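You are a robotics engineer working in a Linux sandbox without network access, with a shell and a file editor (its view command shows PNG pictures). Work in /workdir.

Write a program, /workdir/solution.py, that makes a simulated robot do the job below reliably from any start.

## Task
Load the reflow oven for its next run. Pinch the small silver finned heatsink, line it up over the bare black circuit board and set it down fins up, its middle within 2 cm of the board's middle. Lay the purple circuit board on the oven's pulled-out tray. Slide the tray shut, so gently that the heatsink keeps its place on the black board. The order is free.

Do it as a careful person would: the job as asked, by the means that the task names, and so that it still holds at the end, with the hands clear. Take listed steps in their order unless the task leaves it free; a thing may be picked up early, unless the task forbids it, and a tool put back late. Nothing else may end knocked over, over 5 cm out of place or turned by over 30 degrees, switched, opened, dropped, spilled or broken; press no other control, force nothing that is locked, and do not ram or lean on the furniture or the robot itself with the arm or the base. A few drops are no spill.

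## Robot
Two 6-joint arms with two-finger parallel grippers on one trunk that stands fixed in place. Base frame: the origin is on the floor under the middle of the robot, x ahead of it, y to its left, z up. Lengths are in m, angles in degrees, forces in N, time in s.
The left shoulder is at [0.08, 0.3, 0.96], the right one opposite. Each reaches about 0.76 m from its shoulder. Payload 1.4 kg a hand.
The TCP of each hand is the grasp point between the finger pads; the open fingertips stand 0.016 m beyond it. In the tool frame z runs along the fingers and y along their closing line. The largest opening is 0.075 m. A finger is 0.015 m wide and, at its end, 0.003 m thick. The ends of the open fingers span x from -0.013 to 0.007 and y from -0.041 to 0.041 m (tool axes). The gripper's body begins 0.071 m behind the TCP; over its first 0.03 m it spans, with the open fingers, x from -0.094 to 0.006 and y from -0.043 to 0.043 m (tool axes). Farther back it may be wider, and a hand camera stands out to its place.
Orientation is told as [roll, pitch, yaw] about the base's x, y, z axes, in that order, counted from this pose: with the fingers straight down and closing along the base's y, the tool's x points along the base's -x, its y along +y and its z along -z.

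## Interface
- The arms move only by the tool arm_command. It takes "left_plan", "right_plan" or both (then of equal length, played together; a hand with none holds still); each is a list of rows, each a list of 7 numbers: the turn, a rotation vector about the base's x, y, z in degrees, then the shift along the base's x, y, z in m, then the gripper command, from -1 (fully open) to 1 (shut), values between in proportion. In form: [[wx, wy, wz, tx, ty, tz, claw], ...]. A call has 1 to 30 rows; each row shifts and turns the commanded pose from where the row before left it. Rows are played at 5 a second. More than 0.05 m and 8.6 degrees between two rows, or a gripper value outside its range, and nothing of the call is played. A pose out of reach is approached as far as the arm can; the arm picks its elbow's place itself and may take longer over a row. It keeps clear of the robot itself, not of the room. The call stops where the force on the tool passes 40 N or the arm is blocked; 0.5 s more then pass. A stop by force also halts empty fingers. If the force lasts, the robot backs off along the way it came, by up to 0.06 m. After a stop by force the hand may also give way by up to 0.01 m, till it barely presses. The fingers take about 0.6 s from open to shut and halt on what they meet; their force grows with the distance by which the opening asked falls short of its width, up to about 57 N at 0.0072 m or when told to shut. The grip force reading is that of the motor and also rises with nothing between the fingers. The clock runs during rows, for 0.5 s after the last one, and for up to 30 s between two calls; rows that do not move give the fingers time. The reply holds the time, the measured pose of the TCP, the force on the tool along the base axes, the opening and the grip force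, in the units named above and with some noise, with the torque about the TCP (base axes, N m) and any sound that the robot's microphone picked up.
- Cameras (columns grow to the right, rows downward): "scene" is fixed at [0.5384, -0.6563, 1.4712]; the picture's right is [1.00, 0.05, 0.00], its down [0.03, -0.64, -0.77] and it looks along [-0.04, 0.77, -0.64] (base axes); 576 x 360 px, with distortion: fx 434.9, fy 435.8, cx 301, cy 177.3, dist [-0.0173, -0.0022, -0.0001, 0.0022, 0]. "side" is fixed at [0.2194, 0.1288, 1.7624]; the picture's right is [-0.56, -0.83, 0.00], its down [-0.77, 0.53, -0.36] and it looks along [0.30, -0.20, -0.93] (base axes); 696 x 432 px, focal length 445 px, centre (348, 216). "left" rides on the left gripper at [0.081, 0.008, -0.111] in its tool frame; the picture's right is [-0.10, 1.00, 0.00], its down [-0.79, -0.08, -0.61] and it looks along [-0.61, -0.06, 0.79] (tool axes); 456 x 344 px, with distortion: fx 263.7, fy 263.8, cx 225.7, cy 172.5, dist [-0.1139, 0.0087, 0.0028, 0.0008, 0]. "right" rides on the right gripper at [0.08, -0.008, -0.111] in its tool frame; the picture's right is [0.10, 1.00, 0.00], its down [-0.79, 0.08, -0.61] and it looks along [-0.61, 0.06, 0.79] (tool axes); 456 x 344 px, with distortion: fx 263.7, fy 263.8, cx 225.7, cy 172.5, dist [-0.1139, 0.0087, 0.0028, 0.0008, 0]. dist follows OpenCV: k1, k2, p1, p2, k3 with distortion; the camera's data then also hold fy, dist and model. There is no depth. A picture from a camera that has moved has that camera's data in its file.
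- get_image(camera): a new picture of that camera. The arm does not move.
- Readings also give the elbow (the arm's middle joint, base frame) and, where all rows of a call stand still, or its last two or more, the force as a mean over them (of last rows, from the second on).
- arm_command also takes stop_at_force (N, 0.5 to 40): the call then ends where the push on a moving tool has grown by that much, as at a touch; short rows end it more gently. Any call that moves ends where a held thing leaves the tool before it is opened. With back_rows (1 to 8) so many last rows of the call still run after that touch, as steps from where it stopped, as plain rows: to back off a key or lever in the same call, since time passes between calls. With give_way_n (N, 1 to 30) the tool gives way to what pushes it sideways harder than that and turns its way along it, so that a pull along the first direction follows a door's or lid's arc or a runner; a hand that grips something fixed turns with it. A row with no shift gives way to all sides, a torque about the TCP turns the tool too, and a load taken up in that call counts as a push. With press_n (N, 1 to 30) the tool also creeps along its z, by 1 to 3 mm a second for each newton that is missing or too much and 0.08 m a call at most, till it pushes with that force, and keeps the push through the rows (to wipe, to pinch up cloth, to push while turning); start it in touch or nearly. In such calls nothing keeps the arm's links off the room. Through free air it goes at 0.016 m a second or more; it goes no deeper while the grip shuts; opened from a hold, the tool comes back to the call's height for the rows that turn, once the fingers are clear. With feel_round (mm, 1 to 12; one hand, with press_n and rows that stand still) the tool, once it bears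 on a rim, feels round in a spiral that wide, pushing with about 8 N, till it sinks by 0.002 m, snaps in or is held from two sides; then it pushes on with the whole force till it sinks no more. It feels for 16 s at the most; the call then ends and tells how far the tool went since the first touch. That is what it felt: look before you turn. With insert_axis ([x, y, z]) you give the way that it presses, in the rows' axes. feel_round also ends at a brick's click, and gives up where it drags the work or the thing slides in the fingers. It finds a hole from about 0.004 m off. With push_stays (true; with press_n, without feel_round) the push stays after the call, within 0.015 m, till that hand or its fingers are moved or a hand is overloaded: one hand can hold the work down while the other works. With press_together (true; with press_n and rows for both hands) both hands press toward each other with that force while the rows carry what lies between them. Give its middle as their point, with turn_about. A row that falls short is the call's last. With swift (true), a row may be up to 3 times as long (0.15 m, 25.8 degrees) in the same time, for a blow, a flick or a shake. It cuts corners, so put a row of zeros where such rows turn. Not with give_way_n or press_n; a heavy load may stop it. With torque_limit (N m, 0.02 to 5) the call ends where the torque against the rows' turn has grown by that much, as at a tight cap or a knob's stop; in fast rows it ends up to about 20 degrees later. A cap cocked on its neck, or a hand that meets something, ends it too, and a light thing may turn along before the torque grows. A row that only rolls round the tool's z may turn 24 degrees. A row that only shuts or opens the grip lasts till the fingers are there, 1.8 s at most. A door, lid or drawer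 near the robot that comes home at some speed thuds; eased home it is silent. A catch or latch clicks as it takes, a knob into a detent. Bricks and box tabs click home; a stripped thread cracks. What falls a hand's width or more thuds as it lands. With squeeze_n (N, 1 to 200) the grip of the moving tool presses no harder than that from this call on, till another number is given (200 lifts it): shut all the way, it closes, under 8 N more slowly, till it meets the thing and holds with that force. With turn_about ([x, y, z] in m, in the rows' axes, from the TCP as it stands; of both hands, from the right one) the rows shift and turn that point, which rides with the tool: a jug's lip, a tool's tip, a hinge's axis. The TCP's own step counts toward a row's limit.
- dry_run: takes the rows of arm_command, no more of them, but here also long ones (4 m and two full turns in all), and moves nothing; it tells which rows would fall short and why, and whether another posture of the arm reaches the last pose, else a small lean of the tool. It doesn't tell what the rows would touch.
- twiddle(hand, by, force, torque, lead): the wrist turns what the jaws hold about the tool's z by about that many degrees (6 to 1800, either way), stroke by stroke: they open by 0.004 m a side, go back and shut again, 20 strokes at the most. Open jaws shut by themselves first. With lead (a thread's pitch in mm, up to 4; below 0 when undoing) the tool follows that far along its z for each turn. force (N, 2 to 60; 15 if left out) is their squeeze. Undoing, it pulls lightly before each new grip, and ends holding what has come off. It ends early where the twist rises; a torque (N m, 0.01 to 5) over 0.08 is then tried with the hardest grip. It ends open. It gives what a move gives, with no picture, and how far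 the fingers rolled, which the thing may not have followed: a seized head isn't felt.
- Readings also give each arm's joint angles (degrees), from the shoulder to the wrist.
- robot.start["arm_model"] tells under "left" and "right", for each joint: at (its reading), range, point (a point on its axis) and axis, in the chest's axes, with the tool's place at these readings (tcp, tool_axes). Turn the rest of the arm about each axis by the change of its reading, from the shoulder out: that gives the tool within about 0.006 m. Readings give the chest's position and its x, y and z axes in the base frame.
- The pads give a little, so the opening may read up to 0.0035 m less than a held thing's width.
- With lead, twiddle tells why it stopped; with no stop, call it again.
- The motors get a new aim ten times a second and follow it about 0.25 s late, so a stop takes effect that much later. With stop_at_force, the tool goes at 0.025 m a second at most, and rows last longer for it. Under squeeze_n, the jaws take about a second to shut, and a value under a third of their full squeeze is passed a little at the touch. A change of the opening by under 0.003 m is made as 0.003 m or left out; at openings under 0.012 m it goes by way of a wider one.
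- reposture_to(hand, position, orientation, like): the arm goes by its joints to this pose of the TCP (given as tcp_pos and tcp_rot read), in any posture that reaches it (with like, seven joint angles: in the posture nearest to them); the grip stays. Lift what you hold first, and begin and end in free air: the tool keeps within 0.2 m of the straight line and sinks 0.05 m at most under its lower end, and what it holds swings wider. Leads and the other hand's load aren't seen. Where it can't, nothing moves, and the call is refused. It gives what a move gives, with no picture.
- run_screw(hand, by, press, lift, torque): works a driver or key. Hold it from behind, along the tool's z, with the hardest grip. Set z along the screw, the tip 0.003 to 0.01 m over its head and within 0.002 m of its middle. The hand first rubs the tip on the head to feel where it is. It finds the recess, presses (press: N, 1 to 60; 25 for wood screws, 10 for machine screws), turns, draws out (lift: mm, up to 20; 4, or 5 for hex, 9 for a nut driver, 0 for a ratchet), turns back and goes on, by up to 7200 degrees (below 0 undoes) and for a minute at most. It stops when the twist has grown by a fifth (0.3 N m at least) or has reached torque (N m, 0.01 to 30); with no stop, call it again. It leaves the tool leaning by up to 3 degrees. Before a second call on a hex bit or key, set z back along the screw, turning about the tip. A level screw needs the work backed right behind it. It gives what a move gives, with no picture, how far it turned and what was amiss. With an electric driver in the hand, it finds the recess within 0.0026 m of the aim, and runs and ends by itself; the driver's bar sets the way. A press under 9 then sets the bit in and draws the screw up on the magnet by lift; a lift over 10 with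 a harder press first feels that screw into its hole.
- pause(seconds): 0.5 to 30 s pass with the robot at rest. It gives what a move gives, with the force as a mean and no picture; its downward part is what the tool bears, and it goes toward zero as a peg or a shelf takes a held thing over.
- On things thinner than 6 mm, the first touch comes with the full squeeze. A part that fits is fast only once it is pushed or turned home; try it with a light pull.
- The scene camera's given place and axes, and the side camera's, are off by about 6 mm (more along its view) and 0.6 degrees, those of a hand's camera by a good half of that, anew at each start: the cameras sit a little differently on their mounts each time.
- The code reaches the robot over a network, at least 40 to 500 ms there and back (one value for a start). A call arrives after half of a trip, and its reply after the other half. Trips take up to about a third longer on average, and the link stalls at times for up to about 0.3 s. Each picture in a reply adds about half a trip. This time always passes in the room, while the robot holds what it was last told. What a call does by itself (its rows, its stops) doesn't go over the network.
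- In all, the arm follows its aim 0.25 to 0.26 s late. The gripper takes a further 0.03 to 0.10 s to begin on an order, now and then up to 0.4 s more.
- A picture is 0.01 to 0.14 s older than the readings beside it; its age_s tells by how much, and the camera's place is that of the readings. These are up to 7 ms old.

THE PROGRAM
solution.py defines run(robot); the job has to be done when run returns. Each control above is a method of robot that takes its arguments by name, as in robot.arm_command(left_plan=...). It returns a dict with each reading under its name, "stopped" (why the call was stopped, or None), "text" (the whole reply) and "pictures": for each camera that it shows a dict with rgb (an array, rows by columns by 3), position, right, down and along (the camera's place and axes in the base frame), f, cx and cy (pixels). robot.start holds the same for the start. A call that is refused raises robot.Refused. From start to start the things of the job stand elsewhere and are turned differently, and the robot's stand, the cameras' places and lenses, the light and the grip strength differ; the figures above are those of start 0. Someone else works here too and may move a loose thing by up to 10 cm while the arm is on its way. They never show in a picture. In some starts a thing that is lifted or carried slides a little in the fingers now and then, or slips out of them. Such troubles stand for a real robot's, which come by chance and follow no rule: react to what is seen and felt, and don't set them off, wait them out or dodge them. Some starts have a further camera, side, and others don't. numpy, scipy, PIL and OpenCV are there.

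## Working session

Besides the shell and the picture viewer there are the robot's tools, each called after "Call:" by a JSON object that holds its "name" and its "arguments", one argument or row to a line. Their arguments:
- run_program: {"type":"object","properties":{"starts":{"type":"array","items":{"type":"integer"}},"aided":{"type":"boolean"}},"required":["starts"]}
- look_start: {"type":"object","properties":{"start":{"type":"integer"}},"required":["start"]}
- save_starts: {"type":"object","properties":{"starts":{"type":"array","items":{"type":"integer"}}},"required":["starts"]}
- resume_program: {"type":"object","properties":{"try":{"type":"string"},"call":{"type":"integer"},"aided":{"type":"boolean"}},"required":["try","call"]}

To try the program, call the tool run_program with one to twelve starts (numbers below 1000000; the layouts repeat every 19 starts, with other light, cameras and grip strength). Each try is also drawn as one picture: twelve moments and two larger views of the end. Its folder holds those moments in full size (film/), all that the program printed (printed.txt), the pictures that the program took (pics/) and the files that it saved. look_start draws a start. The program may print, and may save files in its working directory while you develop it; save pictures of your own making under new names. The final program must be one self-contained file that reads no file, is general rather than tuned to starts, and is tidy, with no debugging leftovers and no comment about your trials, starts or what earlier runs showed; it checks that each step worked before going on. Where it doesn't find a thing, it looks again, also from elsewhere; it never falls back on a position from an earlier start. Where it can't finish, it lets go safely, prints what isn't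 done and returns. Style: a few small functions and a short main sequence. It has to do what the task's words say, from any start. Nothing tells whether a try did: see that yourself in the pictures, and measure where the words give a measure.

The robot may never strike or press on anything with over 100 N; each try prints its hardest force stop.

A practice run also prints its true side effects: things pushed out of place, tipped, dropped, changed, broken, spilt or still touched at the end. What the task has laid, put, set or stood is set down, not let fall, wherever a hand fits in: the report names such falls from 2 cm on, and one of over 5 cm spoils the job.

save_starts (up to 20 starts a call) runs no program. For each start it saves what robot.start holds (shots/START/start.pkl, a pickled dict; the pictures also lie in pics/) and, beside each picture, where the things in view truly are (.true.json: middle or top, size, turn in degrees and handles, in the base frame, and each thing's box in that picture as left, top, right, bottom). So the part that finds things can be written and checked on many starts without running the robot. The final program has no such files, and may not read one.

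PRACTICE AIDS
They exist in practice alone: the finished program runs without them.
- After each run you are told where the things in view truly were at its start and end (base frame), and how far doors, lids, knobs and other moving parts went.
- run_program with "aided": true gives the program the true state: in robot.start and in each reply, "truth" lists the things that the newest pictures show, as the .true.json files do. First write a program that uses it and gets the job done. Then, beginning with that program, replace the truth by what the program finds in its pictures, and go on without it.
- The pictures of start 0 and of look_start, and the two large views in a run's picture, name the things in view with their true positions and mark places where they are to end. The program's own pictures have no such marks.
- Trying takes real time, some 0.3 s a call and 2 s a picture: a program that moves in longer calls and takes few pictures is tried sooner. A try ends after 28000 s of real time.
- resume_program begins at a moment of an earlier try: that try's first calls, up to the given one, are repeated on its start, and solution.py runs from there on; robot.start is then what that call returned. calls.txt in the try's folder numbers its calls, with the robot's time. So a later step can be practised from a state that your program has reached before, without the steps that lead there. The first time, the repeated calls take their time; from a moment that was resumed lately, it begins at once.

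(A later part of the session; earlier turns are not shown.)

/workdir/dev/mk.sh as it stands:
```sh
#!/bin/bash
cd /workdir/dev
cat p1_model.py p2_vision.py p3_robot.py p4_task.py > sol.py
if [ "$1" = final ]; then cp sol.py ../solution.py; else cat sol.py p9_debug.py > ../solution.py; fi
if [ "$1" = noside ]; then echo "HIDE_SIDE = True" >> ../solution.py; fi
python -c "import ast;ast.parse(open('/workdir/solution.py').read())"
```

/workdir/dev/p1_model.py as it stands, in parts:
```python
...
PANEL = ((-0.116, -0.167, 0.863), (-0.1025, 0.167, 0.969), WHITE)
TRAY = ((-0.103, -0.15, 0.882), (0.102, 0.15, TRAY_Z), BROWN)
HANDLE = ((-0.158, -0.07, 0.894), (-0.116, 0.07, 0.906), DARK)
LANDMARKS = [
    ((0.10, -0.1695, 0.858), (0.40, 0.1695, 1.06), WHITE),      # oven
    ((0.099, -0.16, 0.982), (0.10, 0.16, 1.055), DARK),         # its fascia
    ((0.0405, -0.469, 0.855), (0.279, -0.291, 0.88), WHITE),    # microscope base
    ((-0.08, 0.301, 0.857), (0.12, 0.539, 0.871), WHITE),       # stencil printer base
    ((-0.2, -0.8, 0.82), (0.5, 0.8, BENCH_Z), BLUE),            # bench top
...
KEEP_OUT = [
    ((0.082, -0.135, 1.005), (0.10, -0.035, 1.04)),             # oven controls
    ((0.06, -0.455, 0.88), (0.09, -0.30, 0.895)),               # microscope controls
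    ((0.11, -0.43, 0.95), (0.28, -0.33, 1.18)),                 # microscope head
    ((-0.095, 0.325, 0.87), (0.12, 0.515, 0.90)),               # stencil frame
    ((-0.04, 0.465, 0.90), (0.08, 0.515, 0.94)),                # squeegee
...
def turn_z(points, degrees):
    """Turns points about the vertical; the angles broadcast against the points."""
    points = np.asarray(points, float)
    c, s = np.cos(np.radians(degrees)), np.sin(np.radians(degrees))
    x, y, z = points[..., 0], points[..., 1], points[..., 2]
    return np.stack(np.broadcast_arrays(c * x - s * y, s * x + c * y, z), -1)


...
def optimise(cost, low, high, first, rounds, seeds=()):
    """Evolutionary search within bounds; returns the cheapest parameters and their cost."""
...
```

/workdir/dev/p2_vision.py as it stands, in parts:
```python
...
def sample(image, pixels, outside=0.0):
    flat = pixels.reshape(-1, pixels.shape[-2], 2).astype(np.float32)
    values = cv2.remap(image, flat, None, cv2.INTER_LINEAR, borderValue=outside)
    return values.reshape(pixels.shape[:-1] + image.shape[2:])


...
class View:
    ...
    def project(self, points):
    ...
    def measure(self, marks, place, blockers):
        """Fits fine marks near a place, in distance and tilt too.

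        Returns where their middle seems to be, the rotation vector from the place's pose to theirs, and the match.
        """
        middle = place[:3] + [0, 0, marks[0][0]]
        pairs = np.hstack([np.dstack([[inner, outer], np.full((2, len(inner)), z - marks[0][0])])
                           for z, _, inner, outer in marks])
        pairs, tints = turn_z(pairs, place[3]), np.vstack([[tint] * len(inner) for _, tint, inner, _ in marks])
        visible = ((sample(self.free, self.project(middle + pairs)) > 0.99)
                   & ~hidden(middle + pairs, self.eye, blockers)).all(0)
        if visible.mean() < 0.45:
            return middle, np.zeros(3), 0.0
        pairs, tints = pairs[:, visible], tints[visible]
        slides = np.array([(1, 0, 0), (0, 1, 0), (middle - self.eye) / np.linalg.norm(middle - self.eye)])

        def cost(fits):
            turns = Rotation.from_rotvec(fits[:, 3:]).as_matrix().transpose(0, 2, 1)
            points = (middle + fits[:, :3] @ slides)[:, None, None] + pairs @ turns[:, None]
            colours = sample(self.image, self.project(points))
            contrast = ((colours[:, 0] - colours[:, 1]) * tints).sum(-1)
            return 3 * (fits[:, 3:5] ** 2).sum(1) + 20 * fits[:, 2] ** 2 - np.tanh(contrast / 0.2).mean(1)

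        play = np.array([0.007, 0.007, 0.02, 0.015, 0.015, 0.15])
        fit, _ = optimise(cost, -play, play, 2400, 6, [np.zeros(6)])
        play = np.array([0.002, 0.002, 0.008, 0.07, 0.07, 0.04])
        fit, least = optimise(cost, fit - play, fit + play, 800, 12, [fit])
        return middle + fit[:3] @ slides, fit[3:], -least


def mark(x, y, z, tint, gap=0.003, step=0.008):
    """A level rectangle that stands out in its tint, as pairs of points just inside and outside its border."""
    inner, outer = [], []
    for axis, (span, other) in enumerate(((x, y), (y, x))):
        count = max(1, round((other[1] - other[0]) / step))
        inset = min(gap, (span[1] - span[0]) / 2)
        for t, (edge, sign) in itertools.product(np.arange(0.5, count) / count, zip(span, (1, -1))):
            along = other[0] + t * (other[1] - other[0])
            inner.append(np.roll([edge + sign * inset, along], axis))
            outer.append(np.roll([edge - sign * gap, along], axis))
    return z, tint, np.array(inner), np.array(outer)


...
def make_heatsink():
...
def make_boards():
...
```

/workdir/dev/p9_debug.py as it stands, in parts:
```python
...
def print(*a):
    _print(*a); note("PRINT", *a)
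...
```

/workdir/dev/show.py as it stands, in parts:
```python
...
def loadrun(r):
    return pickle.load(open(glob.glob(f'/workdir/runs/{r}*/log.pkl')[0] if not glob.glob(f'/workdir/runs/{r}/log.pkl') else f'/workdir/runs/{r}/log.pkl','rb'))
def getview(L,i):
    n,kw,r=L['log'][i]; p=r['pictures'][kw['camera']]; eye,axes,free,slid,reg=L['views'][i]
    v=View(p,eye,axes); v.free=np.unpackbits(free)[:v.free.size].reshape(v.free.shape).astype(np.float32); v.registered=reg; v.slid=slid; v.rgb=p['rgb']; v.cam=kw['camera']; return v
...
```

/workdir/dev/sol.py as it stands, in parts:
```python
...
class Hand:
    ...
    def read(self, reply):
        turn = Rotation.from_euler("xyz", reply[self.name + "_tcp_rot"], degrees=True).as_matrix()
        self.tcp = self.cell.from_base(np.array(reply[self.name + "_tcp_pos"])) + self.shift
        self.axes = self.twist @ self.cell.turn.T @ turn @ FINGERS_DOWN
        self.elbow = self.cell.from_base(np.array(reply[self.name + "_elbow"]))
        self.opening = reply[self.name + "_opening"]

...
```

Call:
{"name": "run_program", "arguments": {
  "starts": [0,5,13,7,18,16],
  "aided": true
}}

```text
start 0: the program ran to its end; ended at 352 s after 201 calls; force stops 0; side effects: none; picture: runs/006_start0/film.png
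truly, at the start (base frame, m): heatsink middle [0.617, -0.248, 0.861], turned 110.0 degrees; bare bus board middle [0.683, -0.096, 0.887], turned 153.0 degrees; lighting board middle [0.479, 0.145, 0.857], turned -171.0 degrees; reflow oven tray top [0.64, -0.05, 0.886], turned -90.0 degrees; reflow oven drawer middle [0.595, -0.05, 0.899], slid to 0.2 (shut 0.0, open 0.2); stencil printer lid middle [0.653, 0.37, 0.884], turned to -0.0 degrees (shut 0.0, open 100.0); stencil squeegee middle [0.669, 0.44, 0.913], slid to 0.0 (shut 0.0, open 0.14); inspection microscope  switch middle [0.715, -0.362, 0.885], turned to -7.0 degrees (shut -7.0, open 7.0); inspection microscope save button middle [0.705, -0.49, 0.883], slid to -0.0 (shut 0.0, open 0.003); reflow oven power switch middle [0.734, -0.17, 1.022], turned to -7.0 degrees (shut -7.0, open 7.0); reflow oven start button middle [0.736, -0.1, 1.022], slid to -0.0 (shut 0.0, open 0.003); inspection microscope middle [0.8, -0.43, 1.015], turned -90.0 degrees
truly, at the end (base frame, m): reflow oven drawer middle [0.795, -0.05, 0.899], slid to 0.0 (shut 0.0, open 0.2); stencil printer lid middle [0.653, 0.37, 0.884], turned to -0.0 degrees (shut 0.0, open 100.0); stencil squeegee middle [0.669, 0.44, 0.913], slid to 0.0 (shut 0.0, open 0.14)
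truly, parts that move: reflow oven drawer slides from 0 (shut) to 200 (open) mm: 200 at the start, -0 to 200 on the way, 0 at the end; stencil printer lid turns from 0 (shut) to 100 (open) degrees: -0 at the start, -0 to -0 on the way, -0 at the end; stencil squeegee slides from 0 (shut) to 140 (open) mm: 0 at the start, 0 to 0 on the way, 0 at the end; inspection microscope  switch turns from -7 (shut) to 7 (open) degrees: -7 at the start, -7 to -7 on the way, -7 at the end; inspection microscope save button slides from 0 (shut) to 3 (open) mm: -0 at the start, -0 to -0 on the way, -0 at the end; reflow oven power switch turns from -7 (shut) to 7 (open) degrees: -7 at the start, -7 to -7 on the way, -7 at the end; reflow oven start button slides from 0 (shut) to 3 (open) mm: -0 at the start, -0 to -0 on the way, -0 at the end; microscope head slides from 0 (shut) to 30 (open) mm: 0 at the start, 0 to 0 on the way, 0 at the end
Looking again: the purple board is not where it seemed to be.
Looking again: the purple board is not where it seemed to be.
Looking again: the purple board is not where it seemed to be.
Looking again: the purple board is not where it seemed to be.
Done.
calls 202 cpu 36

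start 5: the program ran to its end; ended at 375 s after 247 calls; force stops 0; side effects: none; picture: runs/006_start5/film.png
truly, at the start (base frame, m): heatsink middle [0.594, -0.4, 0.861], turned -85.0 degrees; bare bus board middle [0.633, -0.056, 0.887], turned 158.0 degrees; lighting board middle [0.568, 0.14, 0.857], turned -139.0 degrees; reflow oven tray top [0.59, -0.05, 0.886], turned -90.0 degrees; reflow oven drawer middle [0.545, -0.05, 0.899], slid to 0.2 (shut 0.0, open 0.2); stencil printer lid middle [0.603, 0.37, 0.884], turned to -0.0 degrees (shut 0.0, open 100.0); stencil squeegee middle [0.619, 0.44, 0.913], slid to 0.0 (shut 0.0, open 0.14); crimper lever middle [0.553, -0.7, 1.033], turned to -38.0 degrees (shut -38.0, open 2.0); inspection microscope save button middle [0.655, -0.49, 0.883], slid to -0.0 (shut 0.0, open 0.003); inspection microscope  switch middle [0.665, -0.362, 0.885], turned to -7.0 degrees (shut -7.0, open 7.0)
truly, at the end (base frame, m): reflow oven drawer middle [0.745, -0.05, 0.899], slid to 0.0 (shut 0.0, open 0.2); stencil printer lid middle [0.603, 0.37, 0.884], turned to -0.0 degrees (shut 0.0, open 100.0); stencil squeegee middle [0.619, 0.44, 0.913], slid to 0.0 (shut 0.0, open 0.14); inspection microscope  switch middle [0.665, -0.362, 0.885], turned to -7.0 degrees (shut -7.0, open 7.0); reflow oven power switch middle [0.684, -0.17, 1.022], turned to -7.0 degrees (shut -7.0, open 7.0); inspection microscope save button middle [0.655, -0.49, 0.883], slid to -0.0 (shut 0.0, open 0.003)
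truly, parts that move: reflow oven drawer slides from 0 (shut) to 200 (open) mm: 200 at the start, -0 to 200 on the way, 0 at the end; stencil printer lid turns from 0 (shut) to 100 (open) degrees: -0 at the start, -0 to -0 on the way, -0 at the end; stencil squeegee slides from 0 (shut) to 140 (open) mm: 0 at the start, 0 to 0 on the way, 0 at the end; crimper lever turns from -38 (shut) to 2 (open) degrees: -38 at the start, -38 to -38 on the way, -38 at the end; inspection microscope save button slides from 0 (shut) to 3 (open) mm: -0 at the start, -0 to -0 on the way, -0 at the end; inspection microscope  switch turns from -7 (shut) to 7 (open) degrees: -7 at the start, -7 to -7 on the way, -7 at the end; reflow oven power switch turns from -7 (shut) to 7 (open) degrees: -7 at the start, -7 to -7 on the way, -7 at the end; reflow oven start button slides from 0 (shut) to 3 (open) mm: -0 at the start, -0 to -0 on the way, -0 at the end
Looking again: the place for the heatsink keeps changing.
Done.
calls 248 cpu 26

start 13: the program ran to its end; ended at 211 s after 147 calls; force stops 0; side effects: none; picture: runs/006_start13/film.png
truly, at the start (base frame, m): heatsink middle [0.513, -0.324, 0.861], turned -30.0 degrees; bare bus board middle [0.677, 0.024, 0.887], turned -117.0 degrees; lighting board middle [0.604, 0.242, 0.857], turned -59.0 degrees; reflow oven tray top [0.64, 0.05, 0.886], turned -90.0 degrees; reflow oven drawer middle [0.595, 0.05, 0.899], slid to 0.2 (shut 0.0, open 0.2); stencil printer lid middle [0.653, 0.47, 0.884], turned to -0.0 degrees (shut 0.0, open 100.0); crimper lever middle [0.603, -0.6, 1.033], turned to -38.0 degrees (shut -38.0, open 2.0); stencil squeegee middle [0.669, 0.54, 0.913], slid to 0.0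 (shut 0.0, open 0.14); inspection microscope save button middle [0.705, -0.39, 0.883], slid to -0.0 (shut 0.0, open 0.003); silicone mat middle [0.57, -0.88, 0.852], turned -90.0 degrees
truly, at the end (base frame, m): heatsink middle [0.665, 0.039, 0.899], turned 58.0 degrees; bare bus board middle [0.678, 0.024, 0.887], turned -117.0 degrees; lighting board middle [0.612, 0.144, 0.893], turned -4.0 degrees; reflow oven tray top [0.64, 0.05, 0.886], turned -90.0 degrees; reflow oven drawer middle [0.595, 0.05, 0.899], slid to 0.2 (shut 0.0, open 0.2); stencil printer lid middle [0.653, 0.47, 0.884], turned to -0.0 degrees (shut 0.0, open 100.0); crimper lever middle [0.603, -0.6, 1.033], turned to -38.0 degrees (shut -38.0, open 2.0)
truly, parts that move: reflow oven drawer slides from 0 (shut) to 200 (open) mm: 200 at the start, 200 to 200 on the way, 200 at the end; stencil printer lid turns from 0 (shut) to 100 (open) degrees: -0 at the start, -0 to -0 on the way, -0 at the end; crimper lever turns from -38 (shut) to 2 (open) degrees: -38 at the start, -38 to -38 on the way, -38 at the end; stencil squeegee slides from 0 (shut) to 140 (open) mm: 0 at the start, 0 to 0 on the way, 0 at the end; inspection microscope save button slides from 0 (shut) to 3 (open) mm: -0 at the start, -0 to -0 on the way, -0 at the end; reflow oven start button slides from 0 (shut) to 3 (open) mm: -0 at the start, -0 to -0 on the way, -0 at the end; reflow oven power switch turns from -7 (shut) to 7 (open) degrees: -7 at the start, -7 to -7 on the way, -7 at the end; inspection microscope  switch turns from -7 (shut) to 7 (open) degrees: -7 at the start, -7 to -7 on the way, -7 at the end
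Looking again: the heatsink is not where it seemed to be.
Looking again: the heatsink is not where it seemed to be.
Looking again: the heatsink is not where it seemed to be.
Looking again: no hand can get at the heatsink.
Looking again: no hand can get at the heatsink.
Looking again: no hand can get at the heatsink.
Looking again: no hand can get at the heatsink.
Looking again: no hand can get at the heatsink.
Not done.
calls 148 cpu 34

start 7: the program ran to its end; ended at 211 s after 147 calls; force stops 0; side effects: none; picture: runs/006_start7/film.png
truly, at the start (base frame, m): heatsink middle [0.45, -0.327, 0.861], turned 17.0 degrees; bare bus board middle [0.559, 0.056, 0.887], turned -3.0 degrees; lighting board middle [0.46, 0.316, 0.857], turned -91.0 degrees; reflow oven tray top [0.59, 0.05, 0.886], turned -90.0 degrees; reflow oven drawer middle [0.545, 0.05, 0.899], slid to 0.2 (shut 0.0, open 0.2); stencil printer lid middle [0.603, 0.47, 0.884], turned to -0.0 degrees (shut 0.0, open 100.0); stencil squeegee middle [0.619, 0.54, 0.913], slid to 0.0 (shut 0.0, open 0.14); crimper lever middle [0.553, -0.6, 1.033], turned to -38.0 degrees (shut -38.0, open 2.0); reflow oven start button middle [0.686, 0.0, 1.022], slid to -0.0 (shut 0.0, open 0.003); inspection microscope  switch middle [0.665, -0.262, 0.885], turned to -7.0 degrees (shut -7.0, open 7.0)
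truly, at the end (base frame, m): heatsink middle [0.572, 0.135, 0.904], turned 71.0 degrees; bare bus board middle [0.559, 0.056, 0.887], turned -3.0 degrees; lighting board middle [0.566, 0.151, 0.893], turned -1.0 degrees; reflow oven tray top [0.59, 0.05, 0.886], turned -90.0 degrees; reflow oven drawer middle [0.545, 0.05, 0.899], slid to 0.2 (shut 0.0, open 0.2); crimper lever middle [0.553, -0.6, 1.033], turned to -38.0 degrees (shut -38.0, open 2.0); stencil printer lid middle [0.603, 0.47, 0.884], turned to -0.0 degrees (shut 0.0, open 100.0); inspection microscope save button middle [0.655, -0.39, 0.883], slid to -0.0 (shut 0.0, open 0.003); stencil squeegee middle [0.619, 0.54, 0.913], slid to 0.0 (shut 0.0, open 0.14); inspection microscope  switch middle [0.665, -0.262, 0.885], turned to -7.0 degrees (shut -7.0, open 7.0)
truly, parts that move: reflow oven drawer slides from 0 (shut) to 200 (open) mm: 200 at the start, 200 to 200 on the way, 200 at the end; stencil printer lid turns from 0 (shut) to 100 (open) degrees: -0 at the start, -0 to -0 on the way, -0 at the end; stencil squeegee slides from 0 (shut) to 140 (open) mm: 0 at the start, 0 to 0 on the way, 0 at the end; crimper lever turns from -38 (shut) to 2 (open) degrees: -38 at the start, -38 to -38 on the way, -38 at the end; reflow oven start button slides from 0 (shut) to 3 (open) mm: -0 at the start, -0 to -0 on the way, -0 at the end; inspection microscope  switch turns from -7 (shut) to 7 (open) degrees: -7 at the start, -7 to -7 on the way, -7 at the end; inspection microscope save button slides from 0 (shut) to 3 (open) mm: -0 at the start, -0 to -0 on the way, -0 at the end; reflow oven power switch turns from -7 (shut) to 7 (open) degrees: -7 at the start, -7 to -7 on the way, -7 at the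 end
Looking again: the heatsink is not where it seemed to be.
Looking again: no hand can get at the heatsink.
Looking again: no hand can get at the heatsink.
Looking again: no hand can get at the heatsink.
Looking again: no hand can get at the heatsink.
Looking again: no hand can get at the heatsink.
Looking again: no hand can get at the heatsink.
Not done.
calls 148 cpu 36

start 18: the program ran to its end; ended at 390 s after 200 calls; force stops 0; side effects: none; picture: runs/006_start18/film.png
truly, at the start (base frame, m): heatsink middle [0.558, -0.192, 0.861], turned 97.0 degrees; bare bus board middle [0.582, -0.026, 0.887], turned -154.0 degrees; lighting board middle [0.42, 0.102, 0.857], turned 109.0 degrees; reflow oven tray top [0.59, 0.0, 0.886], turned -90.0 degrees; reflow oven drawer middle [0.545, 0.0, 0.899], slid to 0.2 (shut 0.0, open 0.2); stencil printer lid middle [0.603, 0.42, 0.884], turned to -0.0 degrees (shut 0.0, open 100.0); inspection microscope  switch middle [0.665, -0.312, 0.885], turned to -7.0 degrees (shut -7.0, open 7.0); stencil squeegee middle [0.619, 0.49, 0.913], slid to 0.0 (shut 0.0, open 0.14); inspection microscope save button middle [0.655, -0.44, 0.883], slid to -0.0 (shut 0.0, open 0.003); reflow oven power switch middle [0.684, -0.12, 1.022], turned to -7.0 degrees (shut -7.0, open 7.0); inspection microscope middle [0.75, -0.38, 1.015], turned -90.0 degrees; reflow oven start button middle [0.686, -0.05, 1.022], slid to -0.0 (shut 0.0, open 0.003); crimper lever middle [0.553, -0.65, 1.033], turned to -38.0 degrees (shut -38.0, open 2.0); microscope head middle [0.762, -0.38, 1.072], slid to 0.0 (shut 0.0, open 0.03)
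truly, at the end (base frame, m): reflow oven drawer middle [0.745, 0.0, 0.899], slid to 0.0 (shut 0.0, open 0.2); stencil printer lid middle [0.603, 0.42, 0.884], turned to -0.0 degrees (shut 0.0, open 100.0); stencil squeegee middle [0.619, 0.49, 0.913], slid to 0.0 (shut 0.0, open 0.14); crimper lever middle [0.553, -0.65, 1.033], turned to -38.0 degrees (shut -38.0, open 2.0); inspection microscope  switch middle [0.665, -0.312, 0.885], turned to -7.0 degrees (shut -7.0, open 7.0); inspection microscope save button middle [0.655, -0.44, 0.883], slid to -0.0 (shut 0.0, open 0.003)
truly, parts that move: reflow oven drawer slides from 0 (shut) to 200 (open) mm: 200 at the start, -0 to 200 on the way, 0 at the end; stencil printer lid turns from 0 (shut) to 100 (open) degrees: -0 at the start, -0 to -0 on the way, -0 at the end; inspection microscope  switch turns from -7 (shut) to 7 (open) degrees: -7 at the start, -7 to -7 on the way, -7 at the end; stencil squeegee slides from 0 (shut) to 140 (open) mm: 0 at the start, 0 to 0 on the way, 0 at the end; inspection microscope save button slides from 0 (shut) to 3 (open) mm: -0 at the start, -0 to -0 on the way, -0 at the end; reflow oven power switch turns from -7 (shut) to 7 (open) degrees: -7 at the start, -7 to -7 on the way, -7 at the end; reflow oven start button slides from 0 (shut) to 3 (open) mm: -0 at the start, -0 to -0 on the way, -0 at the end; crimper lever turns from -38 (shut) to 2 (open) degrees: -38 at the start, -38 to -38 on the way, -38 at the end
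Looking again: no clear way for the left hand.
Looking again: the heatsink is not where it seemed to be.
Done.
calls 201 cpu 28

start 16: the program ran to its end; ended at 345 s after 200 calls; force stops 0; side effects: none; picture: runs/006_start16/film.png
truly, at the start (base frame, m): heatsink middle [0.461, -0.176, 0.861], turned 149.0 degrees; bare bus board middle [0.511, 0.115, 0.887], turned -132.0 degrees; lighting board middle [0.492, 0.362, 0.857], turned 135.0 degrees; reflow oven tray top [0.54, 0.15, 0.886], turned -90.0 degrees; reflow oven drawer middle [0.495, 0.15, 0.899], slid to 0.2 (shut 0.0, open 0.2); inspection microscope save button middle [0.605, -0.29, 0.883], slid to -0.0 (shut 0.0, open 0.003); inspection microscope  switch middle [0.615, -0.162, 0.885], turned to -7.0 degrees (shut -7.0, open 7.0); crimper lever middle [0.503, -0.5, 1.033], turned to -38.0 degrees (shut -38.0, open 2.0); inspection microscope middle [0.7, -0.23, 1.015], turned -90.0 degrees; stencil printer lid middle [0.553, 0.57, 0.884], turned to -0.0 degrees (shut 0.0, open 100.0); microscope head middle [0.712, -0.23, 1.072], slid to 0.0 (shut 0.0, open 0.03); reflow oven start button middle [0.636, 0.1, 1.022], slid to -0.0 (shut 0.0, open 0.003); reflow oven power switch middle [0.634, 0.03, 1.022], turned to -7.0 degrees (shut -7.0, open 7.0)
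truly, at the end (base frame, m): reflow oven drawer middle [0.695, 0.15, 0.899], slid to 0.0 (shut 0.0, open 0.2); crimper lever middle [0.503, -0.5, 1.033], turned to -38.0 degrees (shut -38.0, open 2.0); inspection microscope save button middle [0.605, -0.29, 0.883], slid to -0.0 (shut 0.0, open 0.003); stencil printer lid middle [0.553, 0.57, 0.884], turned to -0.0 degrees (shut 0.0, open 100.0); inspection microscope  switch middle [0.615, -0.162, 0.885], turned to -7.0 degrees (shut -7.0, open 7.0); reflow oven start button middle [0.636, 0.1, 1.022], slid to -0.0 (shut 0.0, open 0.003); stencil squeegee middle [0.569, 0.64, 0.913], slid to 0.0 (shut 0.0, open 0.14); microscope head middle [0.712, -0.23, 1.072], slid to 0.0 (shut 0.0, open 0.03)
truly, parts that move: reflow oven drawer slides from 0 (shut) to 200 (open) mm: 200 at the start, -0 to 200 on the way, 0 at the end; inspection microscope save button slides from 0 (shut) to 3 (open) mm: -0 at the start, -0 to -0 on the way, -0 at the end; inspection microscope  switch turns from -7 (shut) to 7 (open) degrees: -7 at the start, -7 to -7 on the way, -7 at the end; crimper lever turns from -38 (shut) to 2 (open) degrees: -38 at the start, -38 to -38 on the way, -38 at the end; stencil printer lid turns from 0 (shut) to 100 (open) degrees: -0 at the start, -0 to -0 on the way, -0 at the end; microscope head slides from 0 (shut) to 30 (open) mm: 0 at the start, 0 to 0 on the way, 0 at the end; reflow oven start button slides from 0 (shut) to 3 (open) mm: -0 at the start, -0 to -0 on the way, -0 at the end; reflow oven power switch turns from -7 (shut) to 7 (open) degrees: -7 at the start, -7 to -7 on the way, -7 at the end
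Looking again: there is no room to set the heatsink down.
Done.
calls 201 cpu 24
```

```bash
cd /workdir/runs; f(){ grep -v "opening\|  reg True\|creep\|1050\]\|search black" $1/notes.txt | awk -F'[][]' -v a=$2 -v b=$3 '$2>=a && $2<=b' | cut -c1-150; }; echo 7; f 006_start7 52 112; echo 13; f 006_start13 52 130
```

```text
7
[56]   search heats 4 views [-29  -4 886][75] q0.55 true [-140 -377  861][17]
[56]   search heats 4 views [-139 -376  850][18] q0.83 true [-140 -377  861][17]
[56] plan right heatsink base head 0 [ 1.058  0.008 50.964  0.194  0.006 -0.    86.482  2.363  0.372  0.879] cost 2.33 gaps 15 13
[58] travel right [-164 -386  924][19 31  0] off [0 0 1][0 0 0]
[59]   measure heats True q0.62 dz 0 [0.2 0.5] [-137 -377  850][18] true [-140 -377  861][17]
[61] travel right [-160 -385  913][19 51  0] off [ 1  0 -2][ 0 -1  0]
[62]   measure heats False q0.11 dz 3 [0.7 0.1] [-137 -377  850][18] true [-140 -377  861][17]
[68] lower right [-152 -383  873][19 51  0] off [ 0 -1  0][0 0 0]
[78] travel right [-28 -46 950][86 53  0] off [0 0 0][0 0 0]
[79]   measure black False q0.27 dz 3 [0.5 0.5] [-31   6 886][-2] true [-31   6 887][-3]
[83] travel right [-32  45 950][74 55  0] off [ 0  0 -1][0 0 0]
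[84]   measure black False q0.21 dz 3 [2. 1.] [-27  96 886][-1] true [-31   6 887][-3]
[87] travel right [-28 -48 950][84 54  0] off [ 0  1 -3][0 0 0]
[88]   measure black False q0.29 dz -1 [ 0.6 -0.7] [-31   6 886][-3] true [-31   6 887][-3]
[91] travel right [-31  51 949][71 56  1] off [-1 -3  2][1 0 0]
[92]   measure black False q0.23 dz 3 [-0.   0.4] [-27  95 886][-1] true [-31   6 887][-3]
[104] lower right [-23  74 909][71 56  1] off [-2  0  6][0 0 1]
[112] travel left [-40  99 969][-14  23   0] off [ 0  0 -1][0 0 0]
13
[55]   search heats 4 views [ 32 -27 886][138] q0.59 true [-127 -374  861][-30]
[55]   search heats 4 views [-125 -374  850][151] q0.80 true [-127 -374  861][-30]
[55] plan right heatsink base head 180 [ 0.554  0.012 55.613  0.3   -0.004 -0.003 56.721  3.132 -3.293  0.812] cost 2.13 gaps 14 12
[57] travel right [-153 -361  925][-26  31   0] off [0 1 0][0 0 0]
[58]   measure heats False q0.04 dz 4 [0.  0.4] [-125 -374  850][151] true [-110 -456  861][-33]
[58] PRINT Looking again: the heatsink is not where it seemed to be.
[64]   search heats 4 views [ 32 -27 886][137] q0.59 true [-110 -456  861][-33]
[64]   search heats 4 views [-110 -455  850][145] q0.91 true [-110 -456  861][-33]
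[64] plan right heatsink base head 180 [-2.14   0.012 56.355  0.033 -0.004 -0.002 56.96   2.683 -3.16   0.558] cost 2.12 gaps 14 11
[66] travel right [-131 -452  922][-22  29   0] off [ 0 -1 -1][0 0 0]
[67]   measure heats True q0.64 dz -1 [1.3 0.8] [-105 -463  850][149] true [-110 -456  861][-33]
[70] travel right [-123 -451  912][-34  56   0] off [ 0  0 -1][0 0 0]
[71]   measure heats False q0.08 dz 0 [0.2 0.1] [-105 -463  850][149] true [-110 -456  861][-33]
[81] lower right [-122 -452  872][-34  56   0] off [ 0  0 -4][0 0 0]
[92] travel right [ 10 -64 949][57 59 -3] off [ 0  0 -3][0 0 0]
[93]   measure black False q0.12 dz 5 [-0.9 -1.9] [ 37 -26 886][-117] true [ 37 -26 887][-117]
[107] lower right [ 22 -47 909][57 61 -4] off [ 2 -2  9][-1  0  0]
[115] travel right [-26 -76 984][35 49  0] off [ 1 -1  2][0 0 0]
[116]   measure heats False q0.08 dz -6 [-1.1  1.4] [ 33 -30 888][-123] true [ 25 -11 899][58]
[116] PRINT Looking again: the heatsink is not where it seemed to be.
[122]   search heats 4 views [ 26  -8 886][61] q0.62 true [ 25 -11 899][58]
[122]   search heats 4 views [105 324 850][88] q0.56 true [ 25 -11 899][58]
[122] plan right heatsink base head 0 [-7.216  0.012 55.539  0.577 -0.004 -0.003 54.314  0.938 -3.239  0.68 ] cost 3.73 gaps 4 11
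[125] travel right [ -7 -70 967][59 56  0] off [ 1 -1  2][0 0 0]
[126]   measure heats False q0.11 dz 1 [-0.1  1.1] [ 26  -8 886][61] true [ 25 -11 899][58]
[126] PRINT Looking again: the heatsink is not where it seemed to be.
```

```bash
cd /workdir/dev; python show.py 006_start7:79,84,88 006_start13:93,116,126; cd ../runs; grep -h "search.* [23] views\|reg" 006_start7/notes.txt | awk -F'[][]' '$2>=76 && $2<=95' | cut -c1-120
```

```text
[79]   reg True 61 / 114 chi0 [-1  0 -1] [ 0.3 -1.1 -0.5] sd [3.9 6.2 0.9]
[81]   search black 3 views [-27  96 886][-1] q0.50 true [-31   6 887][-3]
[84]   reg True 104 / 199 chi2 [ 0  0 -3] [-1.1 -0.8  0.2] sd [1.3 2.6 1. ]
[86]   search black 3 views [-31   6 886][-3] q0.47 true [-31   6 887][-3]
[88]   reg True 61 / 102 chi1 [-1  0 -1] [ 0.6 -0.3  0.1] sd [2.  3.2 1.1]
[90]   search black 3 views [-27  95 886][-1] q0.53 true [-31   6 887][-3]
[92]   reg True 112 / 211 chi2 [ 2 -2 -1] [ 0.2  0.1 -0.8] sd [1.6 2.8 0.8]
[94]   search black 3 views [-29  95 886][-2] q0.36 true [-31   6 887][-3]
```

View /workdir/view/a.png

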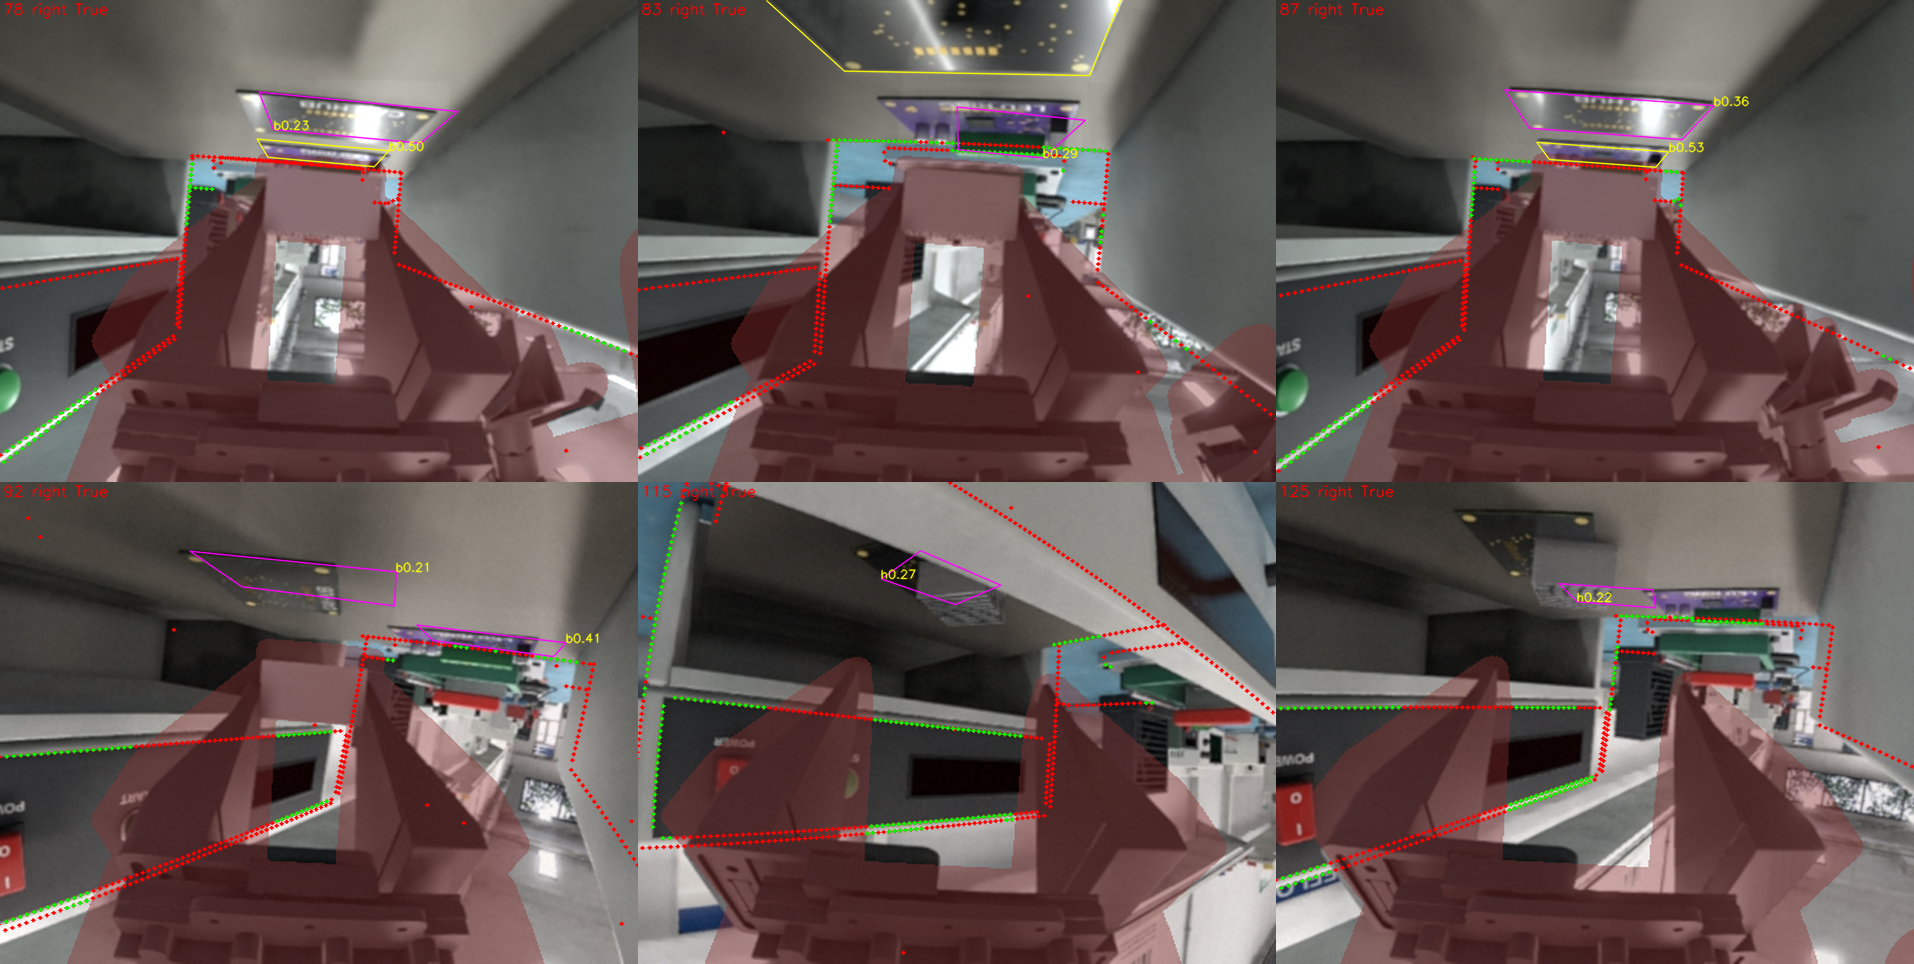

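```bash
cd /workdir/dev && python - <<'E'
s=open('p2_vision.py').read()
a=s.index("        slides = np.array([(1, 0, 0)"); b=s.index("def mark(")
s=s[:a]+'''        sight = (middle - self.eye) / np.linalg.norm(middle - self.eye)
        across = np.cross(sight, (0, 0, 1)) / np.hypot(*sight[:2])
        slides = np.array([across, np.cross(across, sight), sight])

        def match(fits, enough):
            turns = Rotation.from_rotvec(fits[:, 3:]).as_matrix().transpose(0, 2, 1)
            points = (middle + fits[:, :3] @ slides)[:, None, None] + pairs @ turns[:, None]
            colours = sample(self.image, self.project(points))
            return np.tanh(((colours[:, 0] - colours[:, 1]) * tints).sum(-1) / enough).mean(1)

        def cost(fits):
            plausible = 3 * (fits[:, 3:5] ** 2).sum(1) + 20 * fits[:, 2] ** 2
            return plausible - match(fits, 0.08)

        play = np.array([0.014, 0.011, 0.018, 0.01, 0.01, 0.1])
        fit, _ = optimise(cost, -play, play, 5000, 5, [np.zeros(6)])
        play = np.array([0.002, 0.002, 0.008, 0.07, 0.07, 0.05])
        fit, _ = optimise(lambda fits: cost(fits) - match(fits, 0.25), fit - play, fit + play, 600, 10, [fit])
        return middle + fit[:3] @ slides, fit[3:], match(fit[None], 0.04)[0]


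'''+s[b:]
open('p2_vision.py','w').write(s)
E
./mk.sh; cat > tm.py <<'E'
from show import *
import time
np.set_printoptions(suppress=True,precision=0,linewidth=200)
parts={p.name:p for p in (make_heatsink(),*make_boards())}
TN={"heatsink": "heatsink", "black board": "bare bus board", "purple board": "lighting board"}
FIX=LANDMARKS+KEEP_OUT+[PANEL,TRAY,HANDLE]
def truths(L):
    T={}; out=[]
    for n,kw,r in L['log']:
        for t in r.get('truth') or []: T[t['name']]=t
        if not out: t0=np.array(T['reflow oven tray']['top'])*[1,1,0]
        out.append({k:np.r_[np.array(T[v]['centre'])-t0-[0,0,parts[k].size[2]/2],T[v]['yaw']] for k,v in TN.items() if v in T})
    return out
def cases(runs):
    for r in runs:
        L=loadrun(r); TT=truths(L); seen=set()
        for name,calls,zone,level,(pl,q) in L['searches']:
            if len(calls)==1 and name in parts and zone[0][1]-zone[0][0]<.1 and (name,calls[0]) not in seen:
                seen.add((name,calls[0])); tr=TT[calls[0]][name]
                if np.hypot(tr[0]-np.mean(zone[0]),tr[1]-np.mean(zone[1]))<.03: yield r,calls[0],name,getview(L,calls[0]),tr,pl
if __name__=='__main__':
    rng=np.random.default_rng(1); rows=[]
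    for r,i,name,v,tr,pl in cases(sys.argv[1:]):
        P=parts[name]; m,t,q=v.measure(P.details,tr,FIX); e=(m-tr[:3]-[0,0,P.details[0][0]])*1e3
        neg=max(v.measure(P.details,tr+np.r_[turn_z([rng.uniform(.035,.07),0,0],rng.uniform(0,360)),rng.uniform(0,360)],FIX)[2] for _ in range(2))
        d=np.linalg.norm(m-v.eye); dep=np.degrees(np.arcsin((v.eye[2]-m[2])/d)); rows.append((q,neg))
        if q<.8 or neg>.5 or abs(e).max()>10: print(r[4:],i,name[:4],f'dep{dep:.0f} q{q:.2f} neg{neg:.2f}',e,np.degrees(t))
    print(len(rows),np.percentile(np.array(rows)*100,[10,50,90],axis=0).T)
E
python tm.py $(cd ../runs; ls -d 006*)
```

```text
start0 14 purp dep24 q0.75 neg0.35 [3. 2. 1.] [-1.  1. -2.]
start0 30 blac dep13 q0.00 neg0.00 [0. 0. 0.] [0. 0. 0.]
start0 56 purp dep29 q0.80 neg0.46 [0. 0. 2.] [ 0.  0. -0.]
start0 65 purp dep30 q0.57 neg0.42 [9. 2. 1.] [-1.  0.  1.]
start0 74 purp dep36 q0.00 neg0.21 [0. 0. 0.] [0. 0. 0.]
start0 82 purp dep30 q0.86 neg0.55 [-0.  1.  2.] [ 1.  0. -0.]
start0 91 purp dep37 q0.00 neg0.00 [0. 0. 0.] [0. 0. 0.]
start0 101 heat dep29 q0.98 neg0.25 [13.  5. -1.] [ 1. -0. -1.]
start0 105 heat dep16 q0.95 neg0.27 [12.  1. -1.] [ 0. -1. -1.]
start0 125 blac dep14 q0.80 neg0.36 [16. -3.  6.] [-0. -2.  0.]
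start0 145 heat dep21 q0.00 neg0.20 [0. 0. 0.] [0. 0. 0.]
start0 145 blac dep25 q1.00 neg0.41 [14. -4.  2.] [-1. -1.  0.]
start13 26 blac dep24 q0.00 neg0.00 [0. 0. 0.] [0. 0. 0.]
start13 48 purp dep35 q0.00 neg0.00 [0. 0. 0.] [0. 0. 0.]
start13 48 blac dep21 q0.80 neg0.37 [-0. -0. -0.] [0. 0. 0.]
start13 70 heat dep12 q0.31 neg0.33 [10. -9.  1.] [-2. -3.  2.]
start13 92 blac dep15 q0.24 neg0.28 [-11.   8.  -5.] [-0.  0. -4.]
start13 115 heat dep21 q0.45 neg0.29 [16. -3.  2.] [-0. -1. -1.]
start13 125 heat dep13 q0.26 neg0.29 [-17. -11.   7.] [0. 0. 9.]
start16 9 purp dep59 q0.97 neg0.60 [ 0. -1. -1.] [-2.  1. -0.]
start16 12 purp dep54 q0.96 neg0.53 [ 0. -0. -0.] [-2.  1.  1.]
start16 40 purp dep59 q0.00 neg0.00 [0. 0. 0.] [0. 0. 0.]
start16 53 heat dep17 q0.45 neg0.24 [-0.  2.  3.] [ 0.  0. -1.]
start16 109 heat dep19 q0.62 neg0.32 [6. 2. 0.] [ 0. -0.  1.]
start16 150 heat dep47 q0.00 neg0.44 [0. 0. 0.] [0. 0. 0.]
start16 150 blac dep51 q0.00 neg0.27 [0. 0. 0.] [0. 0. 0.]
start18 10 purp dep34 q0.87 neg0.54 [  3. -13.   0.] [-0.  1. -0.]
start18 14 purp dep25 q0.87 neg0.28 [  2. -11.   0.] [-0. -0. -0.]
start18 57 purp dep29 q0.86 neg0.55 [ 3. -2.  0.] [-0.  0. -0.]
start18 75 blac dep15 q0.00 neg0.11 [0. 0. 0.] [0. 0. 0.]
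start18 93 purp dep33 q0.00 neg0.43 [0. 0. 0.] [0. 0. 0.]
start18 105 heat dep19 q0.63 neg0.22 [-1. -2.  2.] [ 1. -0.  0.]
start18 151 heat dep35 q0.00 neg0.22 [0. 0. 0.] [0. 0. 0.]
start18 151 blac dep41 q0.00 neg0.31 [0. 0. 0.] [0. 0. 0.]
start5 9 purp dep38 q0.91 neg0.52 [0. 6. 1.] [-1.  2. -3.]
start5 26 blac dep25 q0.00 neg0.00 [0. 0. 0.] [0. 0. 0.]
start5 51 purp dep38 q0.00 neg0.34 [0. 0. 0.] [0. 0. 0.]
start5 86 blac dep18 q0.91 neg0.48 [14. -1.  1.] [-0. -2. -1.]
start5 133 heat dep32 q1.00 neg0.55 [-0.  1.  0.] [-0.  1. -1.]
start5 193 heat dep26 q0.00 neg0.21 [0. 0. 0.] [0. 0. 0.]
start7 12 purp dep46 q0.99 neg0.67 [-1.  0.  1.] [-1. -0.  0.]
start7 30 blac dep38 q0.00 neg0.17 [0. 0. 0.] [0. 0. 0.]
start7 49 purp dep46 q0.00 neg0.00 [0. 0. 0.] [0. 0. 0.]
start7 61 heat dep16 q0.35 neg0.25 [-4. -3.  3.] [1. 0. 1.]
start7 112 heat dep41 q0.00 neg0.31 [0. 0. 0.] [0. 0. 0.]
77 [[ 0. 87. 99.]
 [ 0. 34. 50.]]
```

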